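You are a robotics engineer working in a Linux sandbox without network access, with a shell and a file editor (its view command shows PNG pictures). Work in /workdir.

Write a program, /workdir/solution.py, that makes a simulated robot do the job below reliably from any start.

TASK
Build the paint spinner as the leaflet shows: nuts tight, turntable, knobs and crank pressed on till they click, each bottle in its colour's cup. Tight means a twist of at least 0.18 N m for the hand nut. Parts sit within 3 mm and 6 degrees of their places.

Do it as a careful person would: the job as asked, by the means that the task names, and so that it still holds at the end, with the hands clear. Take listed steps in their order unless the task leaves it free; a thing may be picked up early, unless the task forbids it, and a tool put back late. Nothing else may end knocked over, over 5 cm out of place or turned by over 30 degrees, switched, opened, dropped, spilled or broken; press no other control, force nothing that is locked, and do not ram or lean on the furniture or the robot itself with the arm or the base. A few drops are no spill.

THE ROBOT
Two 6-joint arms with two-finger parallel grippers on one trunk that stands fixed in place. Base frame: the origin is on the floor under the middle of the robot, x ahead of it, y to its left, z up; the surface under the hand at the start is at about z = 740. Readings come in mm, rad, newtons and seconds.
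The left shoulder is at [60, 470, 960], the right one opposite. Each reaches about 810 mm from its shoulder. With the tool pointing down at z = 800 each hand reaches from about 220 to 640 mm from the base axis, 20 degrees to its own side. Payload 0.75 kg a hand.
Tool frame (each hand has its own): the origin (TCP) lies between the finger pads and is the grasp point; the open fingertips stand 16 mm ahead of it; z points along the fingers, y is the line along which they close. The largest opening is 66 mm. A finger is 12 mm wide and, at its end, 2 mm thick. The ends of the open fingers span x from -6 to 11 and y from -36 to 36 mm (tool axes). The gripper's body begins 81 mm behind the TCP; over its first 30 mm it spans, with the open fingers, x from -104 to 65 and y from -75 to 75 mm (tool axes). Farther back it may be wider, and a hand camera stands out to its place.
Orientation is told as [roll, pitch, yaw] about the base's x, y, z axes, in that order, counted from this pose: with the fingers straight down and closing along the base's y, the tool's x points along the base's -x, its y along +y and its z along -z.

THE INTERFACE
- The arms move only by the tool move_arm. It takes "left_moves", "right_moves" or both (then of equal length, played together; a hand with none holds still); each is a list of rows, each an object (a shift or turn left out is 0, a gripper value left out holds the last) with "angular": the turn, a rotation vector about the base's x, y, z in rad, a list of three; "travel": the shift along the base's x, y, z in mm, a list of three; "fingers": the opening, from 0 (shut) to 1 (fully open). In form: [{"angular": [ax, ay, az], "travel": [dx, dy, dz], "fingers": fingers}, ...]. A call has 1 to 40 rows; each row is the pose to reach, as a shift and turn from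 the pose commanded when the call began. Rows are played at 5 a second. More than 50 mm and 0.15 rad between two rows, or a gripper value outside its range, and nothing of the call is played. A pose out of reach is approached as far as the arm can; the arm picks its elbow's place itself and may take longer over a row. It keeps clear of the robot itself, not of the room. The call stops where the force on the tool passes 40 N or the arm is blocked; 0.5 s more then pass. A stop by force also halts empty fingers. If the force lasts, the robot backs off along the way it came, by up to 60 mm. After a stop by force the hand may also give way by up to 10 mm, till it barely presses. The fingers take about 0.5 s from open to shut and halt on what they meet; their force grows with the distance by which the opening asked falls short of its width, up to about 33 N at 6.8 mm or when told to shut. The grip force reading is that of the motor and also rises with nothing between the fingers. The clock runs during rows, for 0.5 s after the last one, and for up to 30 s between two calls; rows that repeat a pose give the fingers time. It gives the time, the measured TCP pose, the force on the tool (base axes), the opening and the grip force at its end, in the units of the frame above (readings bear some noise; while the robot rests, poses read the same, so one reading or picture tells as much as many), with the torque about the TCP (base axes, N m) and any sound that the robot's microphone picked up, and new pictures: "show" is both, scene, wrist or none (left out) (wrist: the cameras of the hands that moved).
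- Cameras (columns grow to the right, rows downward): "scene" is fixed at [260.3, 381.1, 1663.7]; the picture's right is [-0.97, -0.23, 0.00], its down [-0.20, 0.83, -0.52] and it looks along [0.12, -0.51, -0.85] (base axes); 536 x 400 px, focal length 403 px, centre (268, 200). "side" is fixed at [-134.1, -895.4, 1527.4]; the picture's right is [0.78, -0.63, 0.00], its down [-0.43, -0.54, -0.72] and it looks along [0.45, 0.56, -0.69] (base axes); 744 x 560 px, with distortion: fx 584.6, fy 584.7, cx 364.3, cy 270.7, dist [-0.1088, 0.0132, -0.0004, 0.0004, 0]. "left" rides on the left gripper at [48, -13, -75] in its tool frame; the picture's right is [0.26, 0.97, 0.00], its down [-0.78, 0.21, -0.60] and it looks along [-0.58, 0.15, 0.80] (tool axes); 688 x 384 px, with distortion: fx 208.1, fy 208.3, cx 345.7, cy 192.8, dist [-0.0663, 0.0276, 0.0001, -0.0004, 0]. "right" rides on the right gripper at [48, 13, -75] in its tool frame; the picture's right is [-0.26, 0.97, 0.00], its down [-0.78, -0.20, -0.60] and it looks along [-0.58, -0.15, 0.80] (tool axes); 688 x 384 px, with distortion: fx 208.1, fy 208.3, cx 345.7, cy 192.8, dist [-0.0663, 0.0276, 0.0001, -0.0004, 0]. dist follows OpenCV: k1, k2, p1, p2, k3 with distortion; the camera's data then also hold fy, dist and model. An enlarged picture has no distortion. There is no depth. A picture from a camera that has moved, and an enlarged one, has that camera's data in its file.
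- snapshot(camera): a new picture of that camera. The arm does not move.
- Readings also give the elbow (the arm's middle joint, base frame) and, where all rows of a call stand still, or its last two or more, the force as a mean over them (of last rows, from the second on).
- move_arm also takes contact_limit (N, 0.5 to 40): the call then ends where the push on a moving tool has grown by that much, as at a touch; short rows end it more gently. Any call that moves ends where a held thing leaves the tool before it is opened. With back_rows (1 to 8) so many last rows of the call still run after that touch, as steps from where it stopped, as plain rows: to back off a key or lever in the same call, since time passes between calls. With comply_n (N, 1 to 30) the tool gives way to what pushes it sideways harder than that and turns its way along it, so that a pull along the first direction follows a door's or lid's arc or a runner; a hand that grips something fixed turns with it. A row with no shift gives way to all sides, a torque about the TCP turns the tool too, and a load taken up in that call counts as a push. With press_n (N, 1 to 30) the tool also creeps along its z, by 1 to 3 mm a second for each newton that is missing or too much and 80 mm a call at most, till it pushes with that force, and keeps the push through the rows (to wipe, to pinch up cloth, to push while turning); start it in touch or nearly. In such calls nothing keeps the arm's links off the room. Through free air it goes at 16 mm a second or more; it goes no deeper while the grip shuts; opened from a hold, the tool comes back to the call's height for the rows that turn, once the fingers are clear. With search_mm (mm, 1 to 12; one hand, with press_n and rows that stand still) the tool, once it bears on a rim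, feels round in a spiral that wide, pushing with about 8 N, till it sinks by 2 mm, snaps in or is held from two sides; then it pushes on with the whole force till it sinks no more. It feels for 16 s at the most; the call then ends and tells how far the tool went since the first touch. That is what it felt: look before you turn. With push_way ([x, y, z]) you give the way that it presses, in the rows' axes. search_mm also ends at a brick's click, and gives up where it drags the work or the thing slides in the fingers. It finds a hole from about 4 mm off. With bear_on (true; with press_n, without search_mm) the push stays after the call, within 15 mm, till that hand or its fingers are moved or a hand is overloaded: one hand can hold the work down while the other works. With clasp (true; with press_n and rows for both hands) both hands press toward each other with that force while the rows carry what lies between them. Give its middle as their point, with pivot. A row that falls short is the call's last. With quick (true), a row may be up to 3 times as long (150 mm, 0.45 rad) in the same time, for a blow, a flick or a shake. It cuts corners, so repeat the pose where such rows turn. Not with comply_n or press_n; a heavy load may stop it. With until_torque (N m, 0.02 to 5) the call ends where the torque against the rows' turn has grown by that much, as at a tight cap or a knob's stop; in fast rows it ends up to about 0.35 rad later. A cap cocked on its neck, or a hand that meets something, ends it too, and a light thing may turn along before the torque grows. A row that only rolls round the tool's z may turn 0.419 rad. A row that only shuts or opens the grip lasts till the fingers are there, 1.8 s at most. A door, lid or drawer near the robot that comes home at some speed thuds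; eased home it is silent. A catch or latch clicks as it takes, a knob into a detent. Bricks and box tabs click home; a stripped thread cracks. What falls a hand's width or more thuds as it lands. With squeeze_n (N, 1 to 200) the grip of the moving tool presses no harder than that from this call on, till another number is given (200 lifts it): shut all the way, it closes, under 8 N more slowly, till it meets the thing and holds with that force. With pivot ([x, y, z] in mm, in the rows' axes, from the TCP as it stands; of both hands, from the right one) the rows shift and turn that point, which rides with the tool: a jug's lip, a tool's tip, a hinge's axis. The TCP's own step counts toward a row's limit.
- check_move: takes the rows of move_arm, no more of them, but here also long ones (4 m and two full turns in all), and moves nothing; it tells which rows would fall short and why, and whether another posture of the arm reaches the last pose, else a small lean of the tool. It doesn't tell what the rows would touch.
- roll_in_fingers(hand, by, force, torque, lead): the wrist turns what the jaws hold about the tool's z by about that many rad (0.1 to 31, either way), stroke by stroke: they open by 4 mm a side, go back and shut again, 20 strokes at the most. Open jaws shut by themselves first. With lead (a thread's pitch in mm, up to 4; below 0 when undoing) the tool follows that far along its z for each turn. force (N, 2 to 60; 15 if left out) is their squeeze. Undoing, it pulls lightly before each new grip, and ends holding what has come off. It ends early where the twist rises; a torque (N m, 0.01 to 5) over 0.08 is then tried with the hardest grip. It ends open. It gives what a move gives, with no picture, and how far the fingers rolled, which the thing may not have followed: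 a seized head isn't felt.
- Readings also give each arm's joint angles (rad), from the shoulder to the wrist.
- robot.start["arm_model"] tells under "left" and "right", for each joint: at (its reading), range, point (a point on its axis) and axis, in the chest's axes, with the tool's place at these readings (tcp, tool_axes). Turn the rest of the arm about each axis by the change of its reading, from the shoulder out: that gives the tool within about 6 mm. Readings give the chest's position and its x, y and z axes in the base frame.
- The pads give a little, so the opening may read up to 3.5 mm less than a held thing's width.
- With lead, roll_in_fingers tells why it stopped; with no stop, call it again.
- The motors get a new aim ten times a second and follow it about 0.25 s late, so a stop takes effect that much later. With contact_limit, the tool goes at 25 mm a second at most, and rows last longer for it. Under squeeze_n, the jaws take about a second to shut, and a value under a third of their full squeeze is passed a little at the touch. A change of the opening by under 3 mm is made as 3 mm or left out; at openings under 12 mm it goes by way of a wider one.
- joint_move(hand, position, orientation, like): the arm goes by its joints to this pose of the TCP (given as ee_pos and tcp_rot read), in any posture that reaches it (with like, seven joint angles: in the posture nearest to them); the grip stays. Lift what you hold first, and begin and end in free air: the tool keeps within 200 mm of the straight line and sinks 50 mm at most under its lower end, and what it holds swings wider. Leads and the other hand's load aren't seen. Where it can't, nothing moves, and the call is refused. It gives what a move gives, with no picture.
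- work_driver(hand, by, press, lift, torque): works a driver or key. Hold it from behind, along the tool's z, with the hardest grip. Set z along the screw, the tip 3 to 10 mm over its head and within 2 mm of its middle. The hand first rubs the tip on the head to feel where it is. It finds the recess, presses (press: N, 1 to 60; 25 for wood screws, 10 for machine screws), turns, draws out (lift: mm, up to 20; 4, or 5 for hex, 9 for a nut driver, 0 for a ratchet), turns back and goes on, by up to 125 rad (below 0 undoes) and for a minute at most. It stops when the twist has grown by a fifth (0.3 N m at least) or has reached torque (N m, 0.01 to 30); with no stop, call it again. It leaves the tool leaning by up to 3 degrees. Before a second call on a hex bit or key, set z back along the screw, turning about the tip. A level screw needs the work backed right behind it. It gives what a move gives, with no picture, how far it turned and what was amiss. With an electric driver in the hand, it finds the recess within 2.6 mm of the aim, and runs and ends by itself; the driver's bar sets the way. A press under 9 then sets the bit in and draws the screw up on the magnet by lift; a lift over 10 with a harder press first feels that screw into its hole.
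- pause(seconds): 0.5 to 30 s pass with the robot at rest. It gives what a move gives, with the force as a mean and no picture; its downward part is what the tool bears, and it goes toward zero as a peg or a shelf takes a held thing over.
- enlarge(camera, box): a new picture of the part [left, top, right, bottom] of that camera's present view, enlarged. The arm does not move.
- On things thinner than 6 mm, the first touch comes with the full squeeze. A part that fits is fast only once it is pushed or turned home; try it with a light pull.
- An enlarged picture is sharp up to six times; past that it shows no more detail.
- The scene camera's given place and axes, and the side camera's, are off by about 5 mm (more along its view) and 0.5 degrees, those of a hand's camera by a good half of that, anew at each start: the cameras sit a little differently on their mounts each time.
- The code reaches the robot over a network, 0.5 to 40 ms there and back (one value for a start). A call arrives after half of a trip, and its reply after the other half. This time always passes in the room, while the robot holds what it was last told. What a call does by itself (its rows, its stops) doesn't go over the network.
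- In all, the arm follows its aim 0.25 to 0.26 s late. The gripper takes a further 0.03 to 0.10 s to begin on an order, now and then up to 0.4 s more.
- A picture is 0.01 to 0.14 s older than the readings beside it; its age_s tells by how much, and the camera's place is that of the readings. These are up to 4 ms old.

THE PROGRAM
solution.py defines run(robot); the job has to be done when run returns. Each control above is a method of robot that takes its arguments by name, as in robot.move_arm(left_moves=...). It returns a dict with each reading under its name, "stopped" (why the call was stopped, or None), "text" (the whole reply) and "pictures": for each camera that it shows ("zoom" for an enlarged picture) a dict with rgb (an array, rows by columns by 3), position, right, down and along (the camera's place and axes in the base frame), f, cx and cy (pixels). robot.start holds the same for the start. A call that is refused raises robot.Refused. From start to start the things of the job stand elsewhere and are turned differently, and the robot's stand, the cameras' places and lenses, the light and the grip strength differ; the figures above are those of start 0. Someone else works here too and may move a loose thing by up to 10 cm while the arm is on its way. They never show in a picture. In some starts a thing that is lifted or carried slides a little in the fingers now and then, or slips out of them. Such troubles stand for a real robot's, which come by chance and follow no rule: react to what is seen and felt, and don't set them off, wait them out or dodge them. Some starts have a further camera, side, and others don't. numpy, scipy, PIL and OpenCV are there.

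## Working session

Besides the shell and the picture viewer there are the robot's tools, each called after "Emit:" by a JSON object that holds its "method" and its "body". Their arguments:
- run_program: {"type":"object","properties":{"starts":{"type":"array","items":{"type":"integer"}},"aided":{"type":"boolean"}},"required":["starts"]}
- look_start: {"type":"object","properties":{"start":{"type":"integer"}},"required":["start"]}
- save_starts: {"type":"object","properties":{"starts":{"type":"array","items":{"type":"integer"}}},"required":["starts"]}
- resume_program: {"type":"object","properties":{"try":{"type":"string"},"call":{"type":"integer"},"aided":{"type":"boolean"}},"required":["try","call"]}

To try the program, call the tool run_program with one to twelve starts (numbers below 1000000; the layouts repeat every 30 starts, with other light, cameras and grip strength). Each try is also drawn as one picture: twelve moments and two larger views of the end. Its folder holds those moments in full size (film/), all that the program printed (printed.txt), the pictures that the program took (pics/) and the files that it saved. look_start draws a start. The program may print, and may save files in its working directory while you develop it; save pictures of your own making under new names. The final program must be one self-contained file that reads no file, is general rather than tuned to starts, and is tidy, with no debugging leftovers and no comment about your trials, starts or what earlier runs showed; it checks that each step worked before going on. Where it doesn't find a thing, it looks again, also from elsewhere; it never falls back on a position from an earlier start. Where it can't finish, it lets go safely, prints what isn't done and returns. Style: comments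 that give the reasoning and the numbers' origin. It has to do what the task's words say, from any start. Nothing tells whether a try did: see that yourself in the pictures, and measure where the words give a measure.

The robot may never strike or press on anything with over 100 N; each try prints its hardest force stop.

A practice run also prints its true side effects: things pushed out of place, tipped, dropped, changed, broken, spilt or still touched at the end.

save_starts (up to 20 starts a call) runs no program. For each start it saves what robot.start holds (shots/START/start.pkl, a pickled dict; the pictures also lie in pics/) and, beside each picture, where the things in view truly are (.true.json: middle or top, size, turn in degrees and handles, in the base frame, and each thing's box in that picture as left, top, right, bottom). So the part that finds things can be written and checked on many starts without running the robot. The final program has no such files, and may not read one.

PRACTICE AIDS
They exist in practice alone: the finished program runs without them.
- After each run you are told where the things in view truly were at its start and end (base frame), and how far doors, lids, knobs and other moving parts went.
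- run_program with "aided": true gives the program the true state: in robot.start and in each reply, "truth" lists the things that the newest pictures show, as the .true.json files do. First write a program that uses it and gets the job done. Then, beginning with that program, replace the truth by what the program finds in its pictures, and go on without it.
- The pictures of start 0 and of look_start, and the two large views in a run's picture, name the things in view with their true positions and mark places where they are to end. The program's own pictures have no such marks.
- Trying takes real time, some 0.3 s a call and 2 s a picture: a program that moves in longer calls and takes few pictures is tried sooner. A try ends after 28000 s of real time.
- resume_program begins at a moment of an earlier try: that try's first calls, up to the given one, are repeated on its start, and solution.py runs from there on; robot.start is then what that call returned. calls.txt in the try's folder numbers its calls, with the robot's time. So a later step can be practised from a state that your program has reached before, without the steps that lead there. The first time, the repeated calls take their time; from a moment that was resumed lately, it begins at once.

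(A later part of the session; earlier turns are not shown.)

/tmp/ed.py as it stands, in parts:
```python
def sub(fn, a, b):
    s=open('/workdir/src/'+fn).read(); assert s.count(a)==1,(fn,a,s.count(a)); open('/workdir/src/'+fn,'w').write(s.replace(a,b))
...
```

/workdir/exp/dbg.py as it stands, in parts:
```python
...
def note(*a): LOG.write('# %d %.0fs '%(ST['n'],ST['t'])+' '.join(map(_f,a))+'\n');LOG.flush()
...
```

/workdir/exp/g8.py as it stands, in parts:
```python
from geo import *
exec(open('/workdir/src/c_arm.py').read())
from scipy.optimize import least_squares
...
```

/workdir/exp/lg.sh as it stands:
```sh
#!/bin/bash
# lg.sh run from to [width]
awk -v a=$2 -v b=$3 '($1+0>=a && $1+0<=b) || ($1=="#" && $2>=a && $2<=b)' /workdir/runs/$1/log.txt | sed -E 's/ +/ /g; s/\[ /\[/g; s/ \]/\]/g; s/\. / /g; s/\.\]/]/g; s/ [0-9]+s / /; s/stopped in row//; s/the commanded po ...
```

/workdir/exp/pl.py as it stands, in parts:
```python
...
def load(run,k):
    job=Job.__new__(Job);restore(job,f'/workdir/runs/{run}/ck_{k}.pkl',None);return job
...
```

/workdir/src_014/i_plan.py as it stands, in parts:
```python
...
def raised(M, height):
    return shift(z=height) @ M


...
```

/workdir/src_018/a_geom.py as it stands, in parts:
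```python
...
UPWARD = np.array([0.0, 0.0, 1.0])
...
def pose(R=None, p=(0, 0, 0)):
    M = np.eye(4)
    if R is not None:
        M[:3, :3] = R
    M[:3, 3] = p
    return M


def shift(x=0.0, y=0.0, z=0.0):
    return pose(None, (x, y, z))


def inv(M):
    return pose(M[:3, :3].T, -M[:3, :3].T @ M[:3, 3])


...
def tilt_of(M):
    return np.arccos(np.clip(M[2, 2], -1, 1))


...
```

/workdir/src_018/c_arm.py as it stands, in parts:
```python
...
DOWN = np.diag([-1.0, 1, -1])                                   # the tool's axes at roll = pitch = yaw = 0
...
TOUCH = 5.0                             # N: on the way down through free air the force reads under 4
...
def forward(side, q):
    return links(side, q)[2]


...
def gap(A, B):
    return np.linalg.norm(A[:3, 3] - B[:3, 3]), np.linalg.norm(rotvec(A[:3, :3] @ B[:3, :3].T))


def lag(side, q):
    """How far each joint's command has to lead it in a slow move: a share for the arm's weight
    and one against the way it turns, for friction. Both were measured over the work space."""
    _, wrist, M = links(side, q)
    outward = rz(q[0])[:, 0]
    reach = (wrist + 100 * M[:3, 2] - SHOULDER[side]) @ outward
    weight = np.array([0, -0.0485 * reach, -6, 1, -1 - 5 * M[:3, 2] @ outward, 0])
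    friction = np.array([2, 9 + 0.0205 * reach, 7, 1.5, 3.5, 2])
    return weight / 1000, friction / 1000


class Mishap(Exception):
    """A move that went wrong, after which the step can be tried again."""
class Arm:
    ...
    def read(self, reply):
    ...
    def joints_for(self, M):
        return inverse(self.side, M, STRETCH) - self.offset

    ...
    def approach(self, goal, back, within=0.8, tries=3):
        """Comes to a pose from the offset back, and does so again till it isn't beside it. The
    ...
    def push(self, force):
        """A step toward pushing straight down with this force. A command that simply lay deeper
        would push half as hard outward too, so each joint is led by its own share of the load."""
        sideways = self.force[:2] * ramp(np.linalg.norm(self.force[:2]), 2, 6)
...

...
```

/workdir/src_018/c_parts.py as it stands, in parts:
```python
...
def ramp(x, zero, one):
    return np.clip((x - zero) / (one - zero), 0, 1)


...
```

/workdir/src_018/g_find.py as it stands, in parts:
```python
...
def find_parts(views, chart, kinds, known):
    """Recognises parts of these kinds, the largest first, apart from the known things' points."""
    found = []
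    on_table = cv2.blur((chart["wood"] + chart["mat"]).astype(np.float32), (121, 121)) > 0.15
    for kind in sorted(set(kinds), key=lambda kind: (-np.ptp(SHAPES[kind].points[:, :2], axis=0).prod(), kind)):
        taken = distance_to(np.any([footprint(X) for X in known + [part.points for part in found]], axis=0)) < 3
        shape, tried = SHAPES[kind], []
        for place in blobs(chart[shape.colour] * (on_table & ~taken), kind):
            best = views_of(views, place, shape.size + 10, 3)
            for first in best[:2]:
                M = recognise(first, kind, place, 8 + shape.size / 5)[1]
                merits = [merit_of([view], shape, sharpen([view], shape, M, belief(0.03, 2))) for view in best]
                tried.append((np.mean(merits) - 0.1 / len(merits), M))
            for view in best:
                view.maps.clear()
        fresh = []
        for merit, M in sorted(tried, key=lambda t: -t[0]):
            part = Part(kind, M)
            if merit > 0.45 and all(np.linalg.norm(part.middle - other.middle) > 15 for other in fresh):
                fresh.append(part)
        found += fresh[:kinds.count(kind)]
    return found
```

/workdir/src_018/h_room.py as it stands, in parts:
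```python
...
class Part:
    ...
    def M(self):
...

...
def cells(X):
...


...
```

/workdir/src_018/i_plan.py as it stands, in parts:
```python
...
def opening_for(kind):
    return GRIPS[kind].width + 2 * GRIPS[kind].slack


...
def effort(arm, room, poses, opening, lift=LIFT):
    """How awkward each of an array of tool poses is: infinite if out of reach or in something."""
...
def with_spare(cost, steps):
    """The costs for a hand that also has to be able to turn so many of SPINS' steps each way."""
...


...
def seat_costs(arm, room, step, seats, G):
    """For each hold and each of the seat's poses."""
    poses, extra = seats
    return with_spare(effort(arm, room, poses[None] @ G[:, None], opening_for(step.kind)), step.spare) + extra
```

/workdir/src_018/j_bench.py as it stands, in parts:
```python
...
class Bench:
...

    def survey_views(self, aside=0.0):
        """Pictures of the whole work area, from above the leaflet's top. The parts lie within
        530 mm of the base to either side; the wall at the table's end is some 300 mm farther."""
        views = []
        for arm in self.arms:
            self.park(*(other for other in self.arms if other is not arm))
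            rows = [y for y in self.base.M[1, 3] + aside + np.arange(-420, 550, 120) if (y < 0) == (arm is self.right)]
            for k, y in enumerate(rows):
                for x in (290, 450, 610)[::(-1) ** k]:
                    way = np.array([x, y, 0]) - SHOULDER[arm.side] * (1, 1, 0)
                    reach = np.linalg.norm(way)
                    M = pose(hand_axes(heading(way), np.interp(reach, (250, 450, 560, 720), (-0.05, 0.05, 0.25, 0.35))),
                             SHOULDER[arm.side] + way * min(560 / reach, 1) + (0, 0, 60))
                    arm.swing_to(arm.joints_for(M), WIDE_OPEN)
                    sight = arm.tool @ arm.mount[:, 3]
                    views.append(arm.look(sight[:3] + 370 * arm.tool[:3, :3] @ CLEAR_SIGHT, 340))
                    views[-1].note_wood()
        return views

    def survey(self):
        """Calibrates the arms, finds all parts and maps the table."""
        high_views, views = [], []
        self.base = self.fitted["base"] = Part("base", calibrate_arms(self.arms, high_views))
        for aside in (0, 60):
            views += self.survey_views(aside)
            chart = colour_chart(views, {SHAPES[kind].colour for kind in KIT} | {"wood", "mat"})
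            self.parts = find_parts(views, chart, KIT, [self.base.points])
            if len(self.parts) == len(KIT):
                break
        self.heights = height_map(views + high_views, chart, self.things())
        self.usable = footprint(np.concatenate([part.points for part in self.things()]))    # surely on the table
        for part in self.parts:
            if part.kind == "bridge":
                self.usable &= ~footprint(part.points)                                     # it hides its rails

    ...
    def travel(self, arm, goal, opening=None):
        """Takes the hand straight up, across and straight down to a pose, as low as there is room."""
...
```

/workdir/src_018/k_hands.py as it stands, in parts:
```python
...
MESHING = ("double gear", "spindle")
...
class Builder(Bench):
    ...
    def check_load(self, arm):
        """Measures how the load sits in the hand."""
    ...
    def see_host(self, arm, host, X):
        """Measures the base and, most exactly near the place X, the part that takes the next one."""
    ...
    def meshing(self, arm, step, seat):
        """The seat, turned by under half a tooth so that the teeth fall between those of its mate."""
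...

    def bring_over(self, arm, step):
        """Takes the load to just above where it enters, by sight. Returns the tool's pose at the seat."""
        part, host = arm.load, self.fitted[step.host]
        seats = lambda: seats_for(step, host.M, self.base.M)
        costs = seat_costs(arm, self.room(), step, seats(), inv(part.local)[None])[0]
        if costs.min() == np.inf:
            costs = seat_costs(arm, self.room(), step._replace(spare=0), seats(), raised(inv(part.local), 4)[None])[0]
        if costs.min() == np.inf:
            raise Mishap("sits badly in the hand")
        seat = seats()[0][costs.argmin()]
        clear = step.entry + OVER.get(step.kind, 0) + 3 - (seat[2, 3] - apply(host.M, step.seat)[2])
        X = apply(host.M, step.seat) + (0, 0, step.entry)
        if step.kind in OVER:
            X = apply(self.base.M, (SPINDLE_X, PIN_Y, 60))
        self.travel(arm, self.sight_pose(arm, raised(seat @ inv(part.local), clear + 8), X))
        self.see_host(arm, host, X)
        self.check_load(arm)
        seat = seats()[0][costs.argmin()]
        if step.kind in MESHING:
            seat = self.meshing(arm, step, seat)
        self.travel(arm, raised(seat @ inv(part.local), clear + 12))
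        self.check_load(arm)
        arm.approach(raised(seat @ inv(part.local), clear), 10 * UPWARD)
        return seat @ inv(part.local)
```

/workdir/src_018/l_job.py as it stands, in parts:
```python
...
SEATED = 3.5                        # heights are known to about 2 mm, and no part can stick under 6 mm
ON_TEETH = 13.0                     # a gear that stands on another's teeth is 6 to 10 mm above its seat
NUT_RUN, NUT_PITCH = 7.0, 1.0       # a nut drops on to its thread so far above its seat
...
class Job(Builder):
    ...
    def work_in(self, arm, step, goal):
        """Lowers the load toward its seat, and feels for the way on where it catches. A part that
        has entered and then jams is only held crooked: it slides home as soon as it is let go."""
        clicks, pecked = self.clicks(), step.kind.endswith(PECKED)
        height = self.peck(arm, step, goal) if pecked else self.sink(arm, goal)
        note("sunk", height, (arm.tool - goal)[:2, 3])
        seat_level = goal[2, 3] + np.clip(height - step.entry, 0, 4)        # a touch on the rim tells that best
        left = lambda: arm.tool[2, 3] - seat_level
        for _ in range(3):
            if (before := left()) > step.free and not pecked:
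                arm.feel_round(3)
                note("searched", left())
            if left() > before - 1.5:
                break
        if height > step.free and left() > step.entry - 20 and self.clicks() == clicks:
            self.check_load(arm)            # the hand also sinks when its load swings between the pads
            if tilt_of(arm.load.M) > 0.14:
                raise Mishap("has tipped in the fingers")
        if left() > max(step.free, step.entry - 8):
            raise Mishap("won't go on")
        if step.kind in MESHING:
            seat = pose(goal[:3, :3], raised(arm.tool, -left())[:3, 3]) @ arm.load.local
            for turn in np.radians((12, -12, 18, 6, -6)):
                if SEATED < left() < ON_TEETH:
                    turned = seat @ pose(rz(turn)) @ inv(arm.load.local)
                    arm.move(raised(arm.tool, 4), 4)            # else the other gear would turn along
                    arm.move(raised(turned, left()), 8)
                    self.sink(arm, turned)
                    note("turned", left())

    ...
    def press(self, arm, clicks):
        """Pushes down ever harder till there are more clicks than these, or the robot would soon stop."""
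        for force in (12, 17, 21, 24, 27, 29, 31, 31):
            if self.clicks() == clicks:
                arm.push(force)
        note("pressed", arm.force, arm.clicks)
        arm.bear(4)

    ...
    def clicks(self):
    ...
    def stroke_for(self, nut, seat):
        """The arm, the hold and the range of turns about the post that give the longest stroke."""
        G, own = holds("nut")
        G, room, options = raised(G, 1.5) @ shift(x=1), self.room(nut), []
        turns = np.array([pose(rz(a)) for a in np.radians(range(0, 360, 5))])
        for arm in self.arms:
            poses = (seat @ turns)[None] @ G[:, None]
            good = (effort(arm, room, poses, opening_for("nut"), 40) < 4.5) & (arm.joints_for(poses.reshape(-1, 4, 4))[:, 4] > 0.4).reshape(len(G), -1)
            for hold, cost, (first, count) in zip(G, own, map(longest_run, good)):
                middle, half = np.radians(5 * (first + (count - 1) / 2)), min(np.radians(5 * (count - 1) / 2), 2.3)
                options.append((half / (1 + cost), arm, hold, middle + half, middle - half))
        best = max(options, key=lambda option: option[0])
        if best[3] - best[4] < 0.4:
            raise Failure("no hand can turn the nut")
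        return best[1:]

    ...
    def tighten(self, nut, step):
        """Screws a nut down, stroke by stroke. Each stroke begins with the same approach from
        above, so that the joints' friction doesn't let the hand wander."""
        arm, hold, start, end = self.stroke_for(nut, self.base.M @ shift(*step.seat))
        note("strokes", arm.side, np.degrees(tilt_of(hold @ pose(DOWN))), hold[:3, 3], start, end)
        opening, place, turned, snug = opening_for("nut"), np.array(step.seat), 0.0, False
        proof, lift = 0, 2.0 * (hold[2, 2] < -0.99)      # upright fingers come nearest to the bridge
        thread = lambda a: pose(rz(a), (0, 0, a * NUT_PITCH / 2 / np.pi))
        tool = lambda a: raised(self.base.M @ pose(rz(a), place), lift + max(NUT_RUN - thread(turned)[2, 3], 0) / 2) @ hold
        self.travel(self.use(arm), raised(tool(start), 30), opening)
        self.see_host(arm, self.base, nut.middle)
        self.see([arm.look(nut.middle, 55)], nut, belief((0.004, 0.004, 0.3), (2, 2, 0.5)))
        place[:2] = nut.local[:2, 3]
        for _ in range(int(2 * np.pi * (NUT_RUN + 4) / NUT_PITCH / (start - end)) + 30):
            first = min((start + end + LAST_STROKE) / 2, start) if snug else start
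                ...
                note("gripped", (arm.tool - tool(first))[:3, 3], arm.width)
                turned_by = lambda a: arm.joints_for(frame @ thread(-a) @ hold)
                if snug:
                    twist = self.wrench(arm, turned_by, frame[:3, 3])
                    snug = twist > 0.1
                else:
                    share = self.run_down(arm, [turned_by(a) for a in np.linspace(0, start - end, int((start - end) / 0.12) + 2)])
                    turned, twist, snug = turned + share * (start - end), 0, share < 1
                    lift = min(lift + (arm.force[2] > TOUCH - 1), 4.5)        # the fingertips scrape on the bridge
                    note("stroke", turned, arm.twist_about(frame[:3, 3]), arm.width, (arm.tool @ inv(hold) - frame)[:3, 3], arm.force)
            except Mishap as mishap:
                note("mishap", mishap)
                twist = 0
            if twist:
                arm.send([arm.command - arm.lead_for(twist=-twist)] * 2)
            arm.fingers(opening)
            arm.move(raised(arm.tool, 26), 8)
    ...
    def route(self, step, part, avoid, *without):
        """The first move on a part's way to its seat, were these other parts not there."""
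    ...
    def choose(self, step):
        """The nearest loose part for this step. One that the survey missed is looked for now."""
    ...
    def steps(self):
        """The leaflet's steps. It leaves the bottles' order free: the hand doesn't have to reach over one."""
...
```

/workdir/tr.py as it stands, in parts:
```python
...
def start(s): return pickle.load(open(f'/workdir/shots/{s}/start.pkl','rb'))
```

```bash
cd /workdir && cat > exp/pr.py <<'E'
import re,glob,sys,numpy as np
rows=[];srch=[]
for run in sys.argv[1:]:
  for fn in sorted(glob.glob(f'runs/{run}_start*/log.txt')):
    last=None;start=None;ck=None;mx=[0,0];goal=None
    for l in open(fn):
        m=re.search(r'CHECKPOINT (\d+)',l)
        if m: ck=int(m[1])
        if l[0]!='#':
            m=re.search(r' p\[(.*?)\]',l)
            if not m: continue
            p=np.array(m[1].split(),float)
            if 'push<press' in l:
                if start is None: start=last;mx=[0,0];snap=False
                mx=[max(mx[0],np.linalg.norm((p-start)[:2])),max(mx[1],start[2]-p[2])];snap|='snap' in l
            last=p
        elif ' pressed ' in l and start is not None:
            rows.append((fn[5:16],ck,l.split()[1],round(mx[0],1),round(mx[1],1),snap));start=None
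        elif ' over [' in l:
            goal=last-np.array(re.search(r'\[(.*?)\]',l)[1].split(),float)
        elif ' searched ' in l and goal is not None:
            srch.append((round(np.linalg.norm((last-goal)[:2]),1),fn[5:16],ck,l.split()[1],l.split()[-1]))
print(len(rows))
for r in sorted(rows,key=lambda r:-max(r[3],r[4]))[:22]: print(*r)
print(len(srch))
for r in sorted(srch)[::-1][:12]: print(*r)
E
python3 exp/pr.py 017 018
```

```text
84
018_start66 13 1099 43.4 75.7 False
017_start43 11 1012 5.3 9.6 True
018_start56 11 877 2.6 5.4 True
018_start59 9 871 4.0 0.7 True
017_start40 13 1212 3.6 1.5 True
018_start62 11 1161 3.6 1.0 True
018_start59 11 953 3.5 1.7 True
018_start81 11 1032 3.3 1.3 True
018_start62 9 1011 3.0 0.8 True
017_start34 11 915 2.9 1.3 True
017_start43 9 900 2.9 1.0 True
017_start47 13 1431 0.9 2.8 True
017_start43 12 1052 1.7 2.7 True
017_start42 11 890 2.6 1.1 True
018_start80 11 973 2.6 1.3 True
017_start49 9 975 2.5 1.3 True
017_start49 11 1052 2.4 1.6 True
018_start66 12 1022 2.4 1.9 True
018_start70 13 1276 1.9 2.4 True
018_start55 12 1125 0.5 2.3 True
018_start59 12 987 1.3 2.3 True
018_start80 12 1019 1.0 2.3 True
120
14.7 018_start66 7 613 0.40
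8.6 018_start57 4 309 46.52
6.4 017_start52 11 1051 4.81
6.1 017_start43 1 225 28.34
5.6 018_start57 4 310 40.92
4.4 018_start62 11 1113 8.43
4.4 018_start57 4 311 36.26
3.5 018_start66 9 902 1.23
3.4 017_start31 5 313 -0.97
3.2 017_start35 5 332 -0.86
3.1 018_start83 1 170 15.81
3.0 017_start31 5 312 2.11
```

```bash
cd /workdir && cat > /tmp/ed1.py <<'E'
exec(open('/workdir/exp/ed.py').read())
# A
sub('g_find.py','''            if merit > 0.45 and all(np.linalg.norm(part.middle - other.middle) > 15 for other in fresh):
''','''            apart = not taken[cells(part.middle)] and all(np.linalg.norm(part.middle - other.middle) > 15 for other in fresh)
            if merit > 0.45 and apart:
''')
# B
sub('k_hands.py','''    def bring_over(self, arm, step):''','''    def holding(self, arm, M):
        """Measures the load, and returns the tool's pose that holds it in the pose M."""
        self.check_load(arm)
        tool = M @ inv(arm.load.local)
        if gap(forward(arm.side, arm.joints_for(tool) + arm.offset), tool)[0] > 3:
            raise Mishap("sits badly in the hand")
        return tool

    def bring_over(self, arm, step):''')
sub('k_hands.py','''        self.see_host(arm, host, X)
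        self.check_load(arm)
        seat = seats()[0][costs.argmin()]
        if step.kind in MESHING:
            seat = self.meshing(arm, step, seat)
        self.travel(arm, raised(seat @ inv(part.local), clear + 12))
        self.check_load(arm)
        arm.approach(raised(seat @ inv(part.local), clear), 10 * UPWARD)
        return seat @ inv(part.local)''','''        self.see_host(arm, host, X)
        seat = seats()[0][costs.argmin()]
        if step.kind in MESHING:
            seat = self.meshing(arm, step, seat)
        self.travel(arm, self.holding(arm, raised(seat, clear + 12)))
        above = self.holding(arm, raised(seat, clear))
        arm.approach(above, 10 * UPWARD)
        if aside(arm.tool, above) > 6:
            raise Mishap("doesn't get over its seat")
        return raised(above, -clear)''')
sub('c_arm.py','''def lag(side, q):''','''def aside(A, B):
    return np.linalg.norm((A - B)[:2, 3])


def lag(side, q):''')
sub('j_bench.py','def survey_views(self, aside=0.0):','def survey_views(self, stagger=0.0):')
sub('j_bench.py','self.base.M[1, 3] + aside + np.arange','self.base.M[1, 3] + stagger + np.arange')
sub('j_bench.py','''        for aside in (0, 60):
            views += self.survey_views(aside)''','''        for stagger in (0, 60):
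            views += self.survey_views(stagger)''')
# C
sub('l_job.py','''                note("searched", left())
''','''                note("searched", left())
                if aside(arm.tool, goal) > SLID_OFF:
                    raise Mishap("has slid off")
''')
sub('l_job.py','''        for force in (12, 17, 21, 24, 27, 29, 31, 31):
            if self.clicks() == clicks:
                arm.push(force)
''','''        start = arm.tool
        for force in (12, 17, 21, 24, 27, 29, 31, 31):
            if self.clicks() > clicks:
                break
            if gap(arm.tool, start)[0] > SLID_OFF + 3:      # it also has a little way to go down
                raise Mishap("has slid off")
            arm.push(force)
''')
sub('l_job.py','''ON_TEETH = 13.0 ''','''SLID_OFF = 9.5                      # a hand that has strayed farther has left even the widest pin
ON_TEETH = 13.0 ''')
# D
sub('i_plan.py','''    """For each hold and each of the seat's poses."""
    poses, extra = seats
    return with_spare(effort(arm, room, poses[None] @ G[:, None], opening_for(step.kind)), step.spare) + extra''',
'''    """For each hold and each of the seat's poses."""
    poses, extra = seats
    tools = poses[None] @ G[:, None]
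    flat = ramp(np.arccos(np.clip(-tools[..., 2, 2], -1, 1)), 0.9, 1.05)      # a level view tells the seat's distance poorly
    return with_spare(effort(arm, room, tools, opening_for(step.kind)), step.spare) + extra + 5 * flat''')
# F
sub('l_job.py','raised(G, 1.5) @ shift(x=1)','raised(G, 2.5) @ shift(x=1)')
sub('l_job.py','proof, lift = 0, 2.0 * (hold','proof, lift = 0, 1.5 * (hold')
sub('l_job.py','(arm.force[2] > TOUCH - 1), 4.5)','(arm.force[2] > TOUCH - 1), 3.5)')
E
python3 /tmp/ed1.py; grep -n "aside" src/*.py | head -20; grep -n "see .* check_load" runs/018_start83/log.txt | sed -n 1,40p | cut -c1-200
```

```text
src/c_arm.py:74:def aside(A, B):
src/f_start.py:31:        for reach, aside, height, roll in CALIBRATION_POSES:
src/f_start.py:32:            wrist = np.r_[(SHOULDER[arm.side] + rz(bearing + inward * aside)[:, 0] * reach)[:2], height]
src/k_hands.py:217:        if aside(arm.tool, above) > 6:
src/l_job.py:54:                if aside(arm.tool, goal) > SLID_OFF:
src/l_job.py:298:        """Puts another loose part aside, the smallest that opens a way for this one."""
86:# 115 205s see crank gear check_load 0.66 d [-0.09  0.02 -0.07] [-0.17  0.5  -0.04] at [ 708.01 -357.17  769.99] tilt 0.46
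91:# 121 212s see crank gear check_load 0.69 d [ 0.02 -0.01  0.02] [-0.02 -0.01  0.08] at [583.14 -16.02 786.6 ] tilt 0.22
94:# 124 215s see crank gear check_load 0.69 d [-0.06  0.09 -0.06] [-0.07 -0.07  0.03] at [ 642.48 -114.74  790.75] tilt 0.84
124:# 150 249s see double gear check_load 0.69 d [-0.11 -0.09  1.47] [ 0.57 -0.6  -0.3 ] at [ 539.88 -349.72  769.63] tilt 0.26
129:# 156 256s see double gear check_load 0.71 d [ 0.05  0.15 -0.06] [-0.08 -0.04 -0.03] at [550.29 -32.47 790.56] tilt 0.44
134:# 161 260s see double gear check_load 0.71 d [-0.04 -0.04  0.02] [0.02 0.01 0.05] at [586.82 -94.56 795.61] tilt 0.42
147:# 171 277s see double gear check_load 0.72 d [ 1.58 -1.6  -2.56] [1.03 0.8  0.28] at [585.59 -94.39 764.27] tilt 4.62
206:# 222 372s see spindle check_load 0.75 d [ 0.13 -0.13  0.18] [-0.33 -0.1   0.22] at [465.86 106.56 772.51] tilt 0.19
212:# 229 381s see spindle check_load 0.69 d [-0.02  0.05  0.06] [-0.03 -0.02 -0.02] at [548.85 -75.19 787.74] tilt 0.42
216:# 233 384s see spindle check_load 0.72 d [-0.07 -0.02 -0.14] [ 0.   -0.11  0.05] at [527.77 -74.9  792.69] tilt 0.20
249:# 261 432s see spacer check_load 0.98 d [ 0.04 -0.63 -0.  ] [-0.16 -0.42 -0.01] at [407.67  96.18 771.49] tilt 0.72
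253:# 266 436s see spacer check_load 0.97 d [ 0.18 -0.08  0.  ] [ 0.05  0.01 -0.07] at [440.69 -41.94 836.73] tilt 0.51
256:# 269 439s see spacer check_load 0.98 d [0.03 0.02 0.  ] [-0.01  0.02  0.  ] at [441.09 -41.47 819.63] tilt 0.55
295:# 304 495s see spacer check_load 0.67 d [-0.47  0.06  0.  ] [1.43 0.91 0.69] at [ 455.3  -293.53  777.82] tilt 0.40
301:# 311 510s see spacer check_load 0.81 d [ 17.99 -16.29  -1.81] [11.34 13.14 -6.1 ] at [ 686.85 -166.31  807.62] tilt 24.28
304:# 314 514s see spacer check_load 0.87 d [0.02 0.01 0.  ] [-0.    0.06 -0.04] at [ 673.32 -148.41  815.23] tilt 0.74
```

```bash
cd /workdir && sed -i 's/for reach, aside, height, roll in CALIBRATION_POSES/for reach, swung, height, roll in CALIBRATION_POSES/; s/inward \* aside/inward * swung/' src/f_start.py && cat exp/sl.py; python3 exp/sl.py 018 | head -30; grep -n "^#" runs/018_start66/log.txt | awk '/CHECKPOINT 4/,/CHECKPOINT 5/' | cut -c1-190 | head -40
```

```text
import re,glob,sys
for r in sorted(sum([glob.glob(f'/workdir/runs/{a}_*') for a in sys.argv[1:]],[])):
    try: L=open(r+'/log.txt').read().split('\n')
    except: continue
    for l in L:
        m=re.match(r'# \d+ \S+ plan (\D+) ',l)
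        if m: kind=m[1]
        m=re.match(r'(\d+) (\d+)s . (\S+) .* p\[(.*?)\]',l)
        if m and m[3] in('fingers<grasp','fingers<take'): t0=int(m[2]);p0=list(map(float,m[4].split()))
        if m and 'left the tool' in l: print(r[-11:],m[1],kind,m[3],int(m[2])-t0,'s',[round(float(a)-b) for a,b in zip(m[4].split(),p0)])
018_start66 241 spacer feel_round<work_in 24 s [-48, -133, 50]
018_start81 312 bridge travel<bring_over 5 s [0, 1, 89]
287:# 303 465s CHECKPOINT 4
290:# 306 470s see spacer inspect 0.20 d [0. 0. 0.] [0. 0. 0.] at [ 557.69 -291.85  745.71] tilt 1.18
301:# 321 491s see spacer inspect 0.93 d [-1.37 -2.5  -4.89] [-2.19 -5.32  2.7 ] at [ 401.23 -134.04  751.32] tilt 6.07
302:# 321 491s plan spacer 3.97 right 0.14 40.00 [ 2.47 -6.84 34.22] None
305:# 324 498s see spacer grasp 0.84 d [-0.25  0.08 -6.41] [ 0.96 -0.46 -1.84] at [ 400.02 -137.09  749.27] tilt 0.30
313:# 332 508s see spacer check_load 0.94 d [-0.04 -0.23 -0.  ] [ 1.05  0.74 -0.08] at [ 399.15 -136.48  777.63] tilt 0.54
318:# 338 517s see base see_host 0.89 d [-0.22  0.67  0.26] [-0.4   2.42  0.3 ]
319:# 339 517s see spacer check_load 0.87 d [-0.1 -0.3  0. ] [ 0.13  0.02 -0.17] at [ 560.58 -138.15  838.16] tilt 0.87
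322:# 342 521s see spacer check_load 0.73 d [ 0.02 -0.2   0.  ] [0.08 0.02 0.01] at [ 674.63 -134.17  821.11] tilt 0.39
325:# 344 523s over [-0.46 -0.07 57.23] [-0.4   0.07  0.29]
327:# 345 524s sunk 56.45 [2.04 0.9 ]
329:# 346 530s searched 43.74
331:# 347 539s searched -1.07
334:# 350 542s seen on seat 0.74 [0.75 1.17 2.49] [-0.01  0.11 -0.06] [0.71 0.74]
335:# 350 542s CHECKPOINT 5
```

```bash
cd /workdir && exp/lg.sh 018_start66 215 260 190 60; python3 - <<'E'
import re,glob,numpy as np
out=[]
for fn in sorted(glob.glob('/workdir/runs/01[678]_start*/log.txt')):
    tot=None
    for l in open(fn):
        if 'fingers<grasp' in l: tot=np.zeros(3);turn=np.zeros(3)
        if ' over [' in l: tot=None
        m=re.match(r'# (\d+) \S+ see (\D+) check_load (\S+) d \[(.*?)\] \[(.*?)\]',l)
        if m and tot is not None:
            tot+=np.array(m[5].split(),float);turn+=np.array(m[4].split(),float)
            if np.linalg.norm(tot)>4.5: out.append((fn[14:25],m[1],m[2],m[3],tot.round(1),turn.round(1)))
for o in out[:60]: print(*o)
E
```

```text
# 215 seen on seat 0.73 [-0.44 -0.06 0.62] [0.14 -0.16 1.79] [0.73]
# 215 CHECKPOINT 3
216 r travel<look_from_above r2 [-0.9 -0.9 24.8] p[493.1 -133.6 848.3] F[1 -1 -2] M[0.1 -0.07 0.03] w27.7 g0 
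217 r swing_to<travel r9 [-38.7 119.1 -20.2] p[460.7 -17.5 851] F[-4 -6 0] M[-0.06 0.03 -0.01] w65.7 g0 
# 218 see spacer inspect 0.93 d [-2.38 -0.46 -0.53] [-2.24 -0.8 -4.19] at [455.87 -19.43 748.9] tilt 92.16
# 218 plan spacer 4.36 left 90.00 60.00 [-8.16 0 29.87] None
219 r travel<park r14 [-37.8 -44.4 247.7] p[426.2 -50.9 1079.8] F[4 5 1] M[0.03 -0.11 -0.03] w65.7 g0 
220 r swing_to<travel r21 [-169.5 -535.9 2.7] p[263.9 -582.3 1104.2] F[2 -1 2] M[0.03 0 0] w65.7 g0 
221 l swing_to<travel r25 [180.3 -572.9 4.6] p[449.2 15.4 1103.7] F[-4 4 -2] M[0.08 0.03 -0.01] w30.0 g0 
222 l travel<grasp r16 [9.4 -4.2 -317.8] p[451.8 10.3 791.6] F[-0 -0 1] M[0.04 0.06 -0.05] w30.0 g0 
# 223 see spacer grasp 0.94 d [0.03 0.01 0.04] [3.01 0.36 5.58] at [459.02 -19.21 754.13] tilt 89.97
224 l approach<grasp r4 [5.2 -1.4 -3.1] p[453.3 9.9 784.1] F[-5 4 1] M[-0.03 -0.12 0.09] w30.0 g0 
225 l grasp<take r7 [1.1 -0.6 -21.4] p[454.8 9.6 763.6] F[-3 2 2] M[0.07 0.07 -0.05] w30.0 g0 
226 l fingers<grasp r1 [0 0 0] p[454.5 9.5 763] F[-4 4 1] M[0.03 -0.05 -0.02] w15.8 g20 {'squeeze_n': 20} 
227 l take<fetch r5 [-0.2 -1.7 27.6] p[453.2 10 766.7] F[5 -4 -3] M[-0.06 -0.04 0.02] w15.8 g20 
228 l take<fetch r3 [-1 0.6 22] p[453.6 10.1 788.5] F[4 -4 -4] M[-0.11 -0.08 0.05] w15.8 g20 
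# 229 see spacer check_load 0.98 d [0 0 -0.23] [0.62 0.04 -0.32] at [458.25 -18.62 779.57] tilt 89.77
230 l travel<bring_over r4 [-0.5 -0.7 72] p[453.5 11.1 854.2] F[-0 -0 -3] M[-0.08 -0.06 0.03] w15.8 g20 
231 l swing_to<travel r37 [-55.6 -131.2 -23.6] p[400 -125.7 859.6] F[-2 1 1] M[0.03 0 -0.11] w15.5 g20 
232 l travel<bring_over r1 [-0.8 3.7 -18.3] p[399.1 -124.6 847.4] F[1 -0 1] M[0.03 0.05 -0.09] w15.5 g19 
# 234 see base see_host 0.74 d [0.41 0.13 0.7] [4.99 1.71 -0.87]
# 235 see spacer check_load 0.67 d [-0.04 -0.05 -0] [0.28 -1.73 -0.44] at [400.36 -135.25 817.77] tilt 1.01
236 l swing_to<travel r4 [7.3 -1.1 6.1] p[404.4 -123.6 846.1] F[-5 5 2] M[0.07 -0.06 0.05] w15.5 g20 
# 237 see spacer check_load 0.67 d [-0.02 0.01 -0] [-0.01 -0.08 -0.01] at [405.65 -134.43 816.8] tilt 0.43
238 l approach<bring_over r5 [-0.3 -0.1 -12.7] p[403.7 -123.9 834] F[-4 5 2] M[0.02 0.01 -0.06] w15.5 g19 
# 238 over [-0.4 -0.64 56.19] [-0.2 0.1 0.04]
239 l sink<work_in r5 [1.6 0.8 -7.6] p[403.8 -124.4 832.4] F[-4 5 4] M[-0.05 0.08 -0.12] w15.5 g19 
240 l sink<work_in r5 [-0.2 1.1 -7.5] p[404.9 -125.8 831.4] F[-4 4 7] M[-0.06 0 0.05] w14.5 g18 
# 240 sunk 53.52 [0.8 -2.61]
241 l feel_round<work_in r3 [0 0 0] p[406.6 -123.2 813.4] F[-2 -0 8] M[0 -0.06 0.05] w0.0 g0 {'press_n': 8, 'search_mm': 3}  3 (left hand): the held thing left the tool;  the left tool went 
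# 241 insert:  3 (left hand): the held thing left the tool; 
242 l fingers<let_go r1 [0 0 0] p[406.2 -123.5 813.3] F[1 -1 -1] M[-0.04 0.07 -0.04] w30.0 g0 
243 l let_go<insert r6 [-0.2 -0.8 43] p[406.7 -124.5 841.9] F[4 -5 -3] M[0.05 -0.05 0.12] w30.0 g0 
# 244 seen on seat 0.11 [1.48 -0.63 21.64] [0.58 0.2 -0.02] [0.07 -0 0.08 0.06 0.02 0 0.01 0.11 0.08 0.09 0.08 0.08 0.1]
245 l travel<look_from_above r3 [0.1 -0.3 55.8] p[407.6 -125 892.4] F[1 -1 -2] M[-0.05 -0.02 0.12] w30.0 g0 
246 l swing_to<travel r16 [-16.5 21.5 -30.2] p[396.8 -99.1 889.6] F[-4 9 -2] M[-0.11 -0.03 -0.01] w66.0 g0 
# 247 see base height_seen 0.89 d [0.03 -0.46 -0.38] [-1.52 -0.83 0.56]
# 248 seen on seat 0.12 [-0.15 -0.87 53.83] [0.27 0.15 0.21] [0.1 0.05 0.04 0.06 0.06 0.1 0.09 0.05 0.08 0.03 0.03 0.05 0.04 0.03 0.02 0.04 0.06 0.1 0.12]
# 248 mishap isn't on its seat
249 l travel<park r13 [-34.4 51.6 208.8] p[368 -57.9 1078.5] F[1 -2 -1] M[-0.09 -0.06 -0.01] w66.0 g0 
250 l swing_to<travel r27 [-101.4 637.8 -4.5] p[261.2 581.9 1105.7] F[3 2 2] M[0.07 -0.09 0.07] w66.0 g0 
251 r swing_to<travel r15 [209.7 377.4 -1.6] p[465.6 -215.2 1099.8] F[-4 -3 -3] M[-0.01 0.04 -0.01] w65.7 g0 
252 r travel<look_from_above r2 [-4.3 -2.7 -17.1] p[466 -214.6 1069.6] F[6 4 2] M[-0.08 0.09 0.01] w65.7 g0 
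# 253 see base find_base_again 0.87 d [-0.31 0.57 0.04] [-3.81 0.39 -0.88]
254 r swing_to<travel r6 [-57 66 -0.9] p[408.5 -150 1069] F[4 4 2] M[-0.06 0.06 -0.01] w65.7 g0 
255 r travel<look_from_above r9 [1.9 3.9 -191.3] p[409.3 -150.7 896.4] F[0 -0 2] M[-0.08 0.08 0.02] w65.7 g0 
# 256 see spacer inspect 0.24 d [0 0 0] [0 0 0] at [406.1 -134.36 783.42] tilt 0.93
257 r travel<look_from_above r7 [0.3 -1.8 157.5] p[407.4 -147.9 1030.5] F[0 1 -3] M[0.02 -0.06 -0.01] w65.7 g0 
258 r swing_to<travel r4 [-12.5 -12.6 -4.5] p[395.4 -159 1032.2] F[4 4 1] M[-0.04 0.11 -0.01] w65.7 g0 
260 r swing_to<travel r6 [-87.8 -5.2 -3.3] p[309.6 -167.8 1033.2] F[4 4 0] M[-0.03 -0.03 -0.04] w65.7 g0 
016_start32 819 guard 0.89 [-3.3  5.6  1.8] [ 0.6 -0.4  3.3]
016_start32 824 guard 0.93 [-3.   5.4  1.5] [ 0.6 -0.3  3.5]
016_start32 827 guard 0.94 [-3.2  5.5  1.6] [ 0.6 -0.3  3.4]
016_start33 323 nut 0.75 [ 2.2  0.2 -3.9] [-0.1 -0.1  0.1]
016_start33 326 nut 0.78 [ 2.3  0.2 -4. ] [-0.  -0.3  0.1]
016_start33 1037 guard 0.88 [-0.8  9.7  0.2] [0.2 0.  5.8]
016_start33 1086 guard 0.69 [-2.2  8.3  0.8] [ 1.4 -3.3  4.2]
016_start33 1091 guard 0.80 [-2.3  8.3  0.8] [ 1.4 -3.2  4.2]
016_start33 1094 guard 0.70 [-2.4  8.4  0.9] [ 1.4 -3.2  4.2]
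016_start37 329 nut 0.91 [-2.9 -0.7  5.5] [-0.1 -0.1 -0.1]
016_start37 331 nut 0.90 [-2.9 -0.6  5.5] [-0.2 -0.2 -0.2]
016_start37 339 nut 0.76 [-3.  -0.6  5. ] [-0.3 -0.2 -0.3]
016_start37 342 nut 0.81 [-2.9 -0.6  5.5] [-0.2 -0.2 -4. ]
016_start39 862 guard 0.84 [1.7 9.2 3. ] [-0.2 -0.9  5.9]
016_start41 279 spindle 0.68 [-0.7 -0.2 -8.1] [-11.7  -7.6   1. ]
016_start44 288 spacer 0.87 [-1.2 -2.  -4. ] [-9.5 -0.3 -0.2]
016_start44 293 spacer 0.72 [-1.2 -1.9 -5.1] [-9.5  0.2 -0.2]
016_start44 296 spacer 0.72 [-1.2 -1.8 -5.7] [-9.6  0.4 -0.2]
016_start44 888 guard 0.88 [ 1.1 -5.1  0.8] [-0.  -0.1 -2.2]
016_start44 913 guard 0.85 [-6.5 -5.4 -0.4] [0.1 0.  5.3]
016_start44 918 guard 0.98 [-6.5 -5.5 -0.4] [0.1 0.3 5.2]
016_start44 921 guard 0.98 [-6.5 -5.5 -0.4] [0.  0.3 5.2]
016_start48 1452 blue bottle 0.85 [ 2.3  3.7 -1.2] [  6.1 -10.   -3.1]
016_start50 856 guard 0.70 [ 6.  -6.2  3.8] [-2.1  2.4  3.7]
016_start50 862 guard 0.82 [ 5.6 -6.   3.8] [-1.8  2.5  3.5]
016_start50 865 guard 0.85 [ 5.6 -6.   3.8] [-1.7  2.4  3.5]
016_start50 962 dish 0.85 [-3.   1.4  3.9] [-6.8  5.9 -1.2]
016_start51 614 guard 0.77 [ 6.1 -3.2  3.3] [ 2.4 -0.9 -3.4]
016_start51 619 guard 0.78 [ 6.1 -3.2  3.5] [ 2.3 -0.9 -3.4]
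016_start51 622 guard 0.79 [ 6.2 -3.3  3.5] [ 2.3 -1.  -3.4]
016_start51 763 guard 0.81 [ 3.  -6.6  4.9] [-2.2  3.1  4. ]
016_start51 769 guard 0.92 [ 3.  -6.6  5.1] [-2.1  3.   4. ]
016_start51 771 guard 0.92 [ 3.  -6.6  5. ] [-2.1  3.   4. ]
016_start58 313 nut 0.85 [1.9 2.1 5.2] [ 1.2 -3.6 -0.4]
016_start58 316 nut 0.92 [1.9 2.1 5.4] [ 1.1 -3.7 -0.3]
017_start31 873 guard 0.93 [4.9 0.4 0.8] [-0.1  1.  -1.8]
017_start31 879 guard 0.88 [ 5.1  0.6 -5.4] [-0.5  2.6 -2.3]
017_start31 882 guard 0.97 [ 5.1  0.6 -5.4] [-0.5  2.5 -2.3]
017_start34 711 guard 0.90 [2.8 3.2 6.3] [ 2.1 -5.3  0.9]
017_start34 713 guard 0.99 [2.9 3.3 6.4] [ 2.  -5.4  0.9]
017_start34 717 guard 0.99 [2.5 4.1 3.6] [ 3.8 -3.8  1.2]
017_start34 749 guard 0.78 [ 3.5 -3.8  0.8] [-0.7 -4.   0.9]
017_start34 753 guard 0.88 [ 3.5 -3.7  0.9] [-0.7 -4.1  0.8]
017_start35 727 guard 0.94 [ 4.7  0.9 -1.5] [-0.7 -0.2 -1.6]
017_start35 732 guard 0.96 [ 4.7  1.  -1.8] [-0.8 -0.  -1.6]
017_start35 735 guard 0.96 [ 4.7  0.9 -1.9] [-0.8  0.  -1.6]
017_start38 907 guard 0.88 [ 4.1 -1.6  3. ] [ 2.5 -0.3 -2.1]
017_start38 914 guard 0.93 [ 4.  -1.8  3.2] [ 2.3 -0.3 -2.1]
017_start38 917 guard 0.95 [ 4.  -1.9  3.2] [ 2.3 -0.4 -2.2]
017_start40 1076 dish 0.90 [-0.8  0.8  4.8] [ 1.2 -2.2  0.5]
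017_start40 1081 dish 0.93 [-0.5  0.5  4.4] [ 1.4 -2.2  0.4]
017_start40 1084 dish 0.92 [-0.7  0.7  4.6] [ 1.4 -2.1  0.5]
017_start42 722 guard 0.83 [1.  7.3 1.7] [ 0.3 -1.3  3.6]
017_start45 739 guard 0.80 [-1.6  2.  -4.1] [-0.5  0.7  2.1]
017_start45 742 guard 0.86 [-1.6  2.1 -4.1] [-0.5  0.7  2.1]
017_start45 1111 blue bottle 0.42 [  0.3   2.  -18.8] [16.9  6.2 -2.8]
017_start45 1119 blue bottle 0.39 [  0.3   2.  -18.8] [16.9  6.2 -2.8]
017_start45 1121 blue bottle 0.46 [ -0.5   2.1 -17.8] [15.6  6.7 -2.6]
017_start45 1129 blue bottle 0.40 [ -0.9   2.2 -17.7] [15.8  7.1 -2.6]
017_start45 1132 blue bottle 0.43 [ -1.    2.5 -17.2] [16.1  6.7 -2.6]
```

```bash
cd /workdir && grep -n "spacer" src/c_parts.py; python3 - <<'E'
import re,glob,numpy as np,collections
W=collections.defaultdict(list)
for fn in sorted(glob.glob('/workdir/runs/01[678]_start*/log.txt')):
    for l in open(fn):
        m=re.match(r'# \d+ \S+ plan (\D+) (\S+) (\w+) (\S+) (\S+) \[(.*?)\]',l)
        if m: kind=m[1];info=(round(float(m[4])),round(float(m[5])),m[6])
        if 'fingers<grasp' in l:
            w=float(re.search(r' w(\S+) ',l)[1]);g=int(re.search(r' g(\d+) ',l)[1])
            if g>2: W[kind].append((w,fn[14:25],l.split()[0],info))
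for k,v in W.items(): print(k,len(v),np.percentile([x[0] for x in v],[0,5,25,50,75,95,100]))
for x in sorted(W['spacer'])[:12]: print(x)
for x in sorted(W['grip'])[:8]: print(x)
E
```

```text
92:    "spacer": Shape().lathe([(3.4, 0), (8.6, 0), (9, 0.5), (9, 33.3), (8.6, 33.8), (3.4, 33.8), (3.4, 0)], "white", skip=(2, 3)),
109:    "crank gear": [0], "double gear": [0], "spindle": [0, 105], "spacer": [0, 90], "bridge": [0, (18, 0), (-18, 0)],
114:KIT = list(RESTS) + ["spacer", "nut"]
crank gear 36 [18.6  18.7  19.   19.15 19.2  19.4  19.4 ]
double gear 40 [18.2 18.2 18.6 18.8 18.9 19.  19.1]
spindle 37 [14.5  14.5  14.6  14.7  14.8  15.02 15.1 ]
spacer 80 [15.8   16.395 16.6   16.8   17.    17.2   17.3  ]
bridge 37 [44.6 45.  45.1 45.1 45.1 45.2 45.2]
nut 78 [ 0.    24.085 24.4   24.6   24.8   25.1   26.7  ]
guard 52 [2.1   2.2   2.3   3.    3.6   4.625 5.2  ]
turntable 45 [15.8 16.5 16.6 16.8 16.8 17.  17. ]
dish 39 [0.3  0.39 0.5  1.5  1.9  2.21 2.4 ]
knob 58 [ 0.     0.    24.125 24.5   24.8   33.2   34.3  ]
crank 37 [19.1  19.28 19.5  19.6  19.6  19.8  20.  ]
blue bottle 38 [22.8   22.8   22.925 23.    23.1   23.2   23.2  ]
yellow bottle 34 [22.8 22.9 23.  23.  23.1 23.2 23.2]
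red bottle 37 [22.8  22.88 23.   23.   23.1  23.2  23.2 ]
grip 39 [14.3  14.3  14.5  14.5  14.7  14.81 14.9 ]
(15.8, '018_start66', '226', (90, 60, '-8.16  0.   29.87'))
(16.3, '017_start38', '217', (0, 0, ' 0.59  0.81 27.  '))
(16.3, '017_start45', '258', (0, 10, '-0.5   1.42 26.78'))
(16.3, '018_start56', '244', (0, 10, ' 0.21 -1.49 26.78'))
(16.4, '016_start48', '225', (0, 0, ' 0.77  0.64 27.  '))
(16.4, '016_start48', '262', (0, 40, ' 0.08  5.66 32.3 '))
(16.4, '017_start31', '256', (0, 0, ' 0.65  0.76 27.  '))
(16.4, '017_start46', '224', (0, 0, ' 0.6  0.8 27. '))
(16.4, '018_start62', '224', (0, 10, ' 0.22  0.41 27.13'))
(16.5, '016_start39', '274', (0, 10, ' 1.41  0.52 26.78'))
(16.5, '017_start45', '222', (0, 10, ' 1.45 -0.42 26.78'))
(16.5, '017_start52', '286', (0, 0, ' 0.87  0.49 27.  '))
(14.3, '017_start35', '953', (90, 90, '-12.39   7.15  22.  '))
(14.3, '017_start46', '1046', (90, 90, '-10.    -0.04  22.  '))
(14.3, '018_start70', '1254', (91, 70, '-13.31   3.57  24.95'))
(14.4, '017_start34', '971', (90, 50, '-10.31  -0.    25.96'))
(14.4, '017_start38', '1098', (89, 60, '-12.46   3.27  27.28'))
(14.4, '017_start45', '1007', (1, 0, ' 0.76 -0.65 31.  '))
(14.4, '018_start54', '1004', (90, 60, '-12.46   3.29  27.28'))
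(14.4, '018_start69', '938', (90, 70, '-13.31   3.57  24.95'))
```

```bash
cd /workdir && cat > /tmp/ed2.py <<'E'
exec(open('/workdir/exp/ed.py').read())
sub('k_hands.py','''        tool = M @ inv(arm.load.local)
        if gap(forward(arm.side, arm.joints_for(tool) + arm.offset), tool)[0] > 3:
''','''        tool = M @ inv(arm.load.local)
        slid = (inv(arm.load.local) - inv(self.taken_from) @ self.taken_with)[2] @ (0, 0, 9, 1)     # the pads, up the part
        if slid > 7 or gap(forward(arm.side, arm.joints_for(tool) + arm.offset), tool)[0] > 3:
''')
E
python3 /tmp/ed2.py; ./build.sh exp/dbg.py exp/e7.py; cat exp/vw.py; grep -n "def ramp" -A4 src/a_geom.py
```

```text
2512 solution.py
__name__='x';exec(open('/workdir/exp/pl.py').read())
import re,glob,json,gzip
def view_of(run,n,job,L):
    name,k,o=L[n-1];assert name=='enlarge',name
    f=sorted(glob.glob(f'/workdir/runs/{run}/pics/*zoom.json'),key=lambda f:int(f.split('/')[-1].split('_')[0]))[sum(x[0]=='enlarge' for x in L[:n])-1];pic=json.load(open(f));pic['rgb']=cv2.imread(f[:-5]+'.png')[:,:,::-1]
    arm=getattr(job,k['camera']);arm.width=[x for x in L[:n] if x[0]=='move_arm'][-1][2][arm.side+'_grip_width']
    arm.q=inverse(arm.side,camera_pose(pic)@inv(arm.told_mount));return View(pic,arm)
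def seen(kind,where,runs):
    for run in runs:
        job=load(run,0);L=pickle.load(open(f'/workdir/runs/{run}/log.pkl','rb'))
        for l in open(f'/workdir/runs/{run}/log.txt'):
            m=re.match(r'# (\d+) \S+ see (.*%s) (%s) (\S+) .* at \[(.*)\] tilt (\S+)'%(kind,where),l)
            if m and float(m[6])<4: yield run,int(m[1]),m[2],m[3],float(m[4]),view_of(run,int(m[1]),job,L),shift(*map(float,m[5].split()))
```

```bash
cd /workdir && cat exp/pl.py | head -20; cat > exp/d1.py <<'E'
exec(open('/workdir/exp/vw.py').read())
for r in sorted(glob.glob('/workdir/runs/01[78]_start*')):
    run=r.split('/')[-1];ck=None;plans={}
    for l in open(r+'/log.txt'):
        m=re.search(r'CHECKPOINT (\d+)',l)
        if m: ck=int(m[1])
        m=re.match(r'# \d+ \S+ plan (\D+) (\S+) (\w+) (\S+) (\S+) \[(.*?)\] (.*)',l)
        if m: plans.setdefault(ck,[]).append((m[1],m[2],m[3],round(float(m[4])),round(float(m[5])),m[7]=='None'))
    for ck,P in plans.items():
        if any(p[5] and p[4]>=55 for p in P):
            job=load(run,ck);step=job.steps()[ck];part=job.choose(step)
            mv=job.route(step,part,[])
            print(run,ck,[p[1:] for p in P][:3],P[0][0],'=>',mv and (round(mv.cost,1),mv.arm.side,round(np.degrees(tilt_of(mv.hold@pose(DOWN)))),mv.stop is None),flush=True)
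E
timeout 550 python3 exp/d1.py 2>&1 | sed "s/'//g; s/np.float64//" | cut -c1-200 | head -50
```

```text
import sys,os,pickle
os.chdir('/tmp');src=open('/workdir/solution.py').read();exec(src)
def load(run,k):
    job=Job.__new__(Job);restore(job,f'/workdir/runs/{run}/ck_{k}.pkl',None);return job
def why(arm,room,poses,opening):
    flat=poses.reshape(-1,4,4);q=arm.joints_for(flat);a=within_range(q);b=within_range(arm.joints_for(raised(flat,LIFT)))
    c=room.clearance(flat[a],hand_points(opening)) if a.any() else np.array([-99])
    print(arm.side,len(flat),'range',a.sum(),'lift',(a&b).sum(),'clear max',c.max(),'n clear',(c>=0).sum())
    return q,a,c
if __name__=='__main__':
    s=pickle.load(open('/workdir/shots/0/start.pkl','rb'))['arm_model']['right']
    print([j['range'] for j in (s['joints'] if 'joints' in s else [])] or s.keys())
    for run,k,kind in(('015_start11',8,'guard'),('015_start7',11,'dish')):
        job=load(run,k);p=[p for p in job.parts if p.kind==kind][0];room=job.room(p);G,own=holds(kind)
        print(run,p.M[:3,3],np.degrees(tilt_of(p.M)),job.base.M[:3,3])
        step=[s for s in STEPS if s.kind==kind][0];seats=seats_for(step,job.fitted[step.host].M,job.base.M)
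        for arm in job.arms:
            why(arm,room,alike(kind,p.M)[None]@G[:,None],opening_for(kind))
            print(' seat',end=' ');why(arm,room,seats[0][None]@G[:,None],opening_for(kind))
        h=room.heights;im=cv2.applyColorMap(np.clip((h-738)*2,0,255).astype(np.uint8),cv2.COLORMAP_TURBO);cv2.circle(im,[int(k) for k in cells(p.M[:3,3])[::-1]],int(p.shape.size/4),(255,255,255),1)
017_start35 13 [(5.35, right, 90, 90, True)] grip => ((9.3), right, 90, False)
017_start38 13 [(4.59, right, 89, 60, True)] grip => ((8.4), right, 90, False)
017_start40 13 [(4.57, right, 91, 60, True)] grip => ((9.2), right, 100, False)
017_start43 13 [(4.82, right, 89, 70, True)] grip => ((8.0), right, 60, False)
017_start46 13 [(4.50, right, 90, 90, True), (2.89, right, 90, 50, True)] grip => ((8.3), right, 80, False)
017_start49 13 [(4.47, right, 90, 70, True)] grip => ((9.3), right, 80, False)
018_start54 13 [(4.06, right, 90, 60, True)] grip => ((5.4), right, 30, False)
018_start55 13 [(5.55, right, 91, 80, True)] grip => ((8.8), right, 100, False)
018_start56 13 [(4.49, right, 90, 60, True), (2.77, right, 90, 40, True)] grip => ((5.5), right, 50, True)
018_start57 13 [(4.60, right, 91, 70, True)] grip => ((3.9), right, 50, True)
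018_start59 13 [(5.42, right, 90, 60, True)] grip => ((9.4), right, 90, False)
018_start62 13 [(6.21, right, 91, 70, True), (4.36, right, 90, 80, True), (4.40, right, 90, 80, True)] grip => ((13.9), right, 110, False)
018_start66 3 [(4.36, left, 90, 60, True), (0.54, right, 0, 0, True)] spacer => ((3.8), left, 50, True)
018_start69 13 [(4.26, right, 90, 70, True)] grip => ((7.3), right, 60, False)
018_start70 13 [(4.79, right, 91, 70, True)] grip => ((9.3), right, 90, False)
018_start80 14 [(12.47, right, 90, 130, False), (4.09, right, 90, 70, True)] red bottle => ((12.7), right, 130, False)
```

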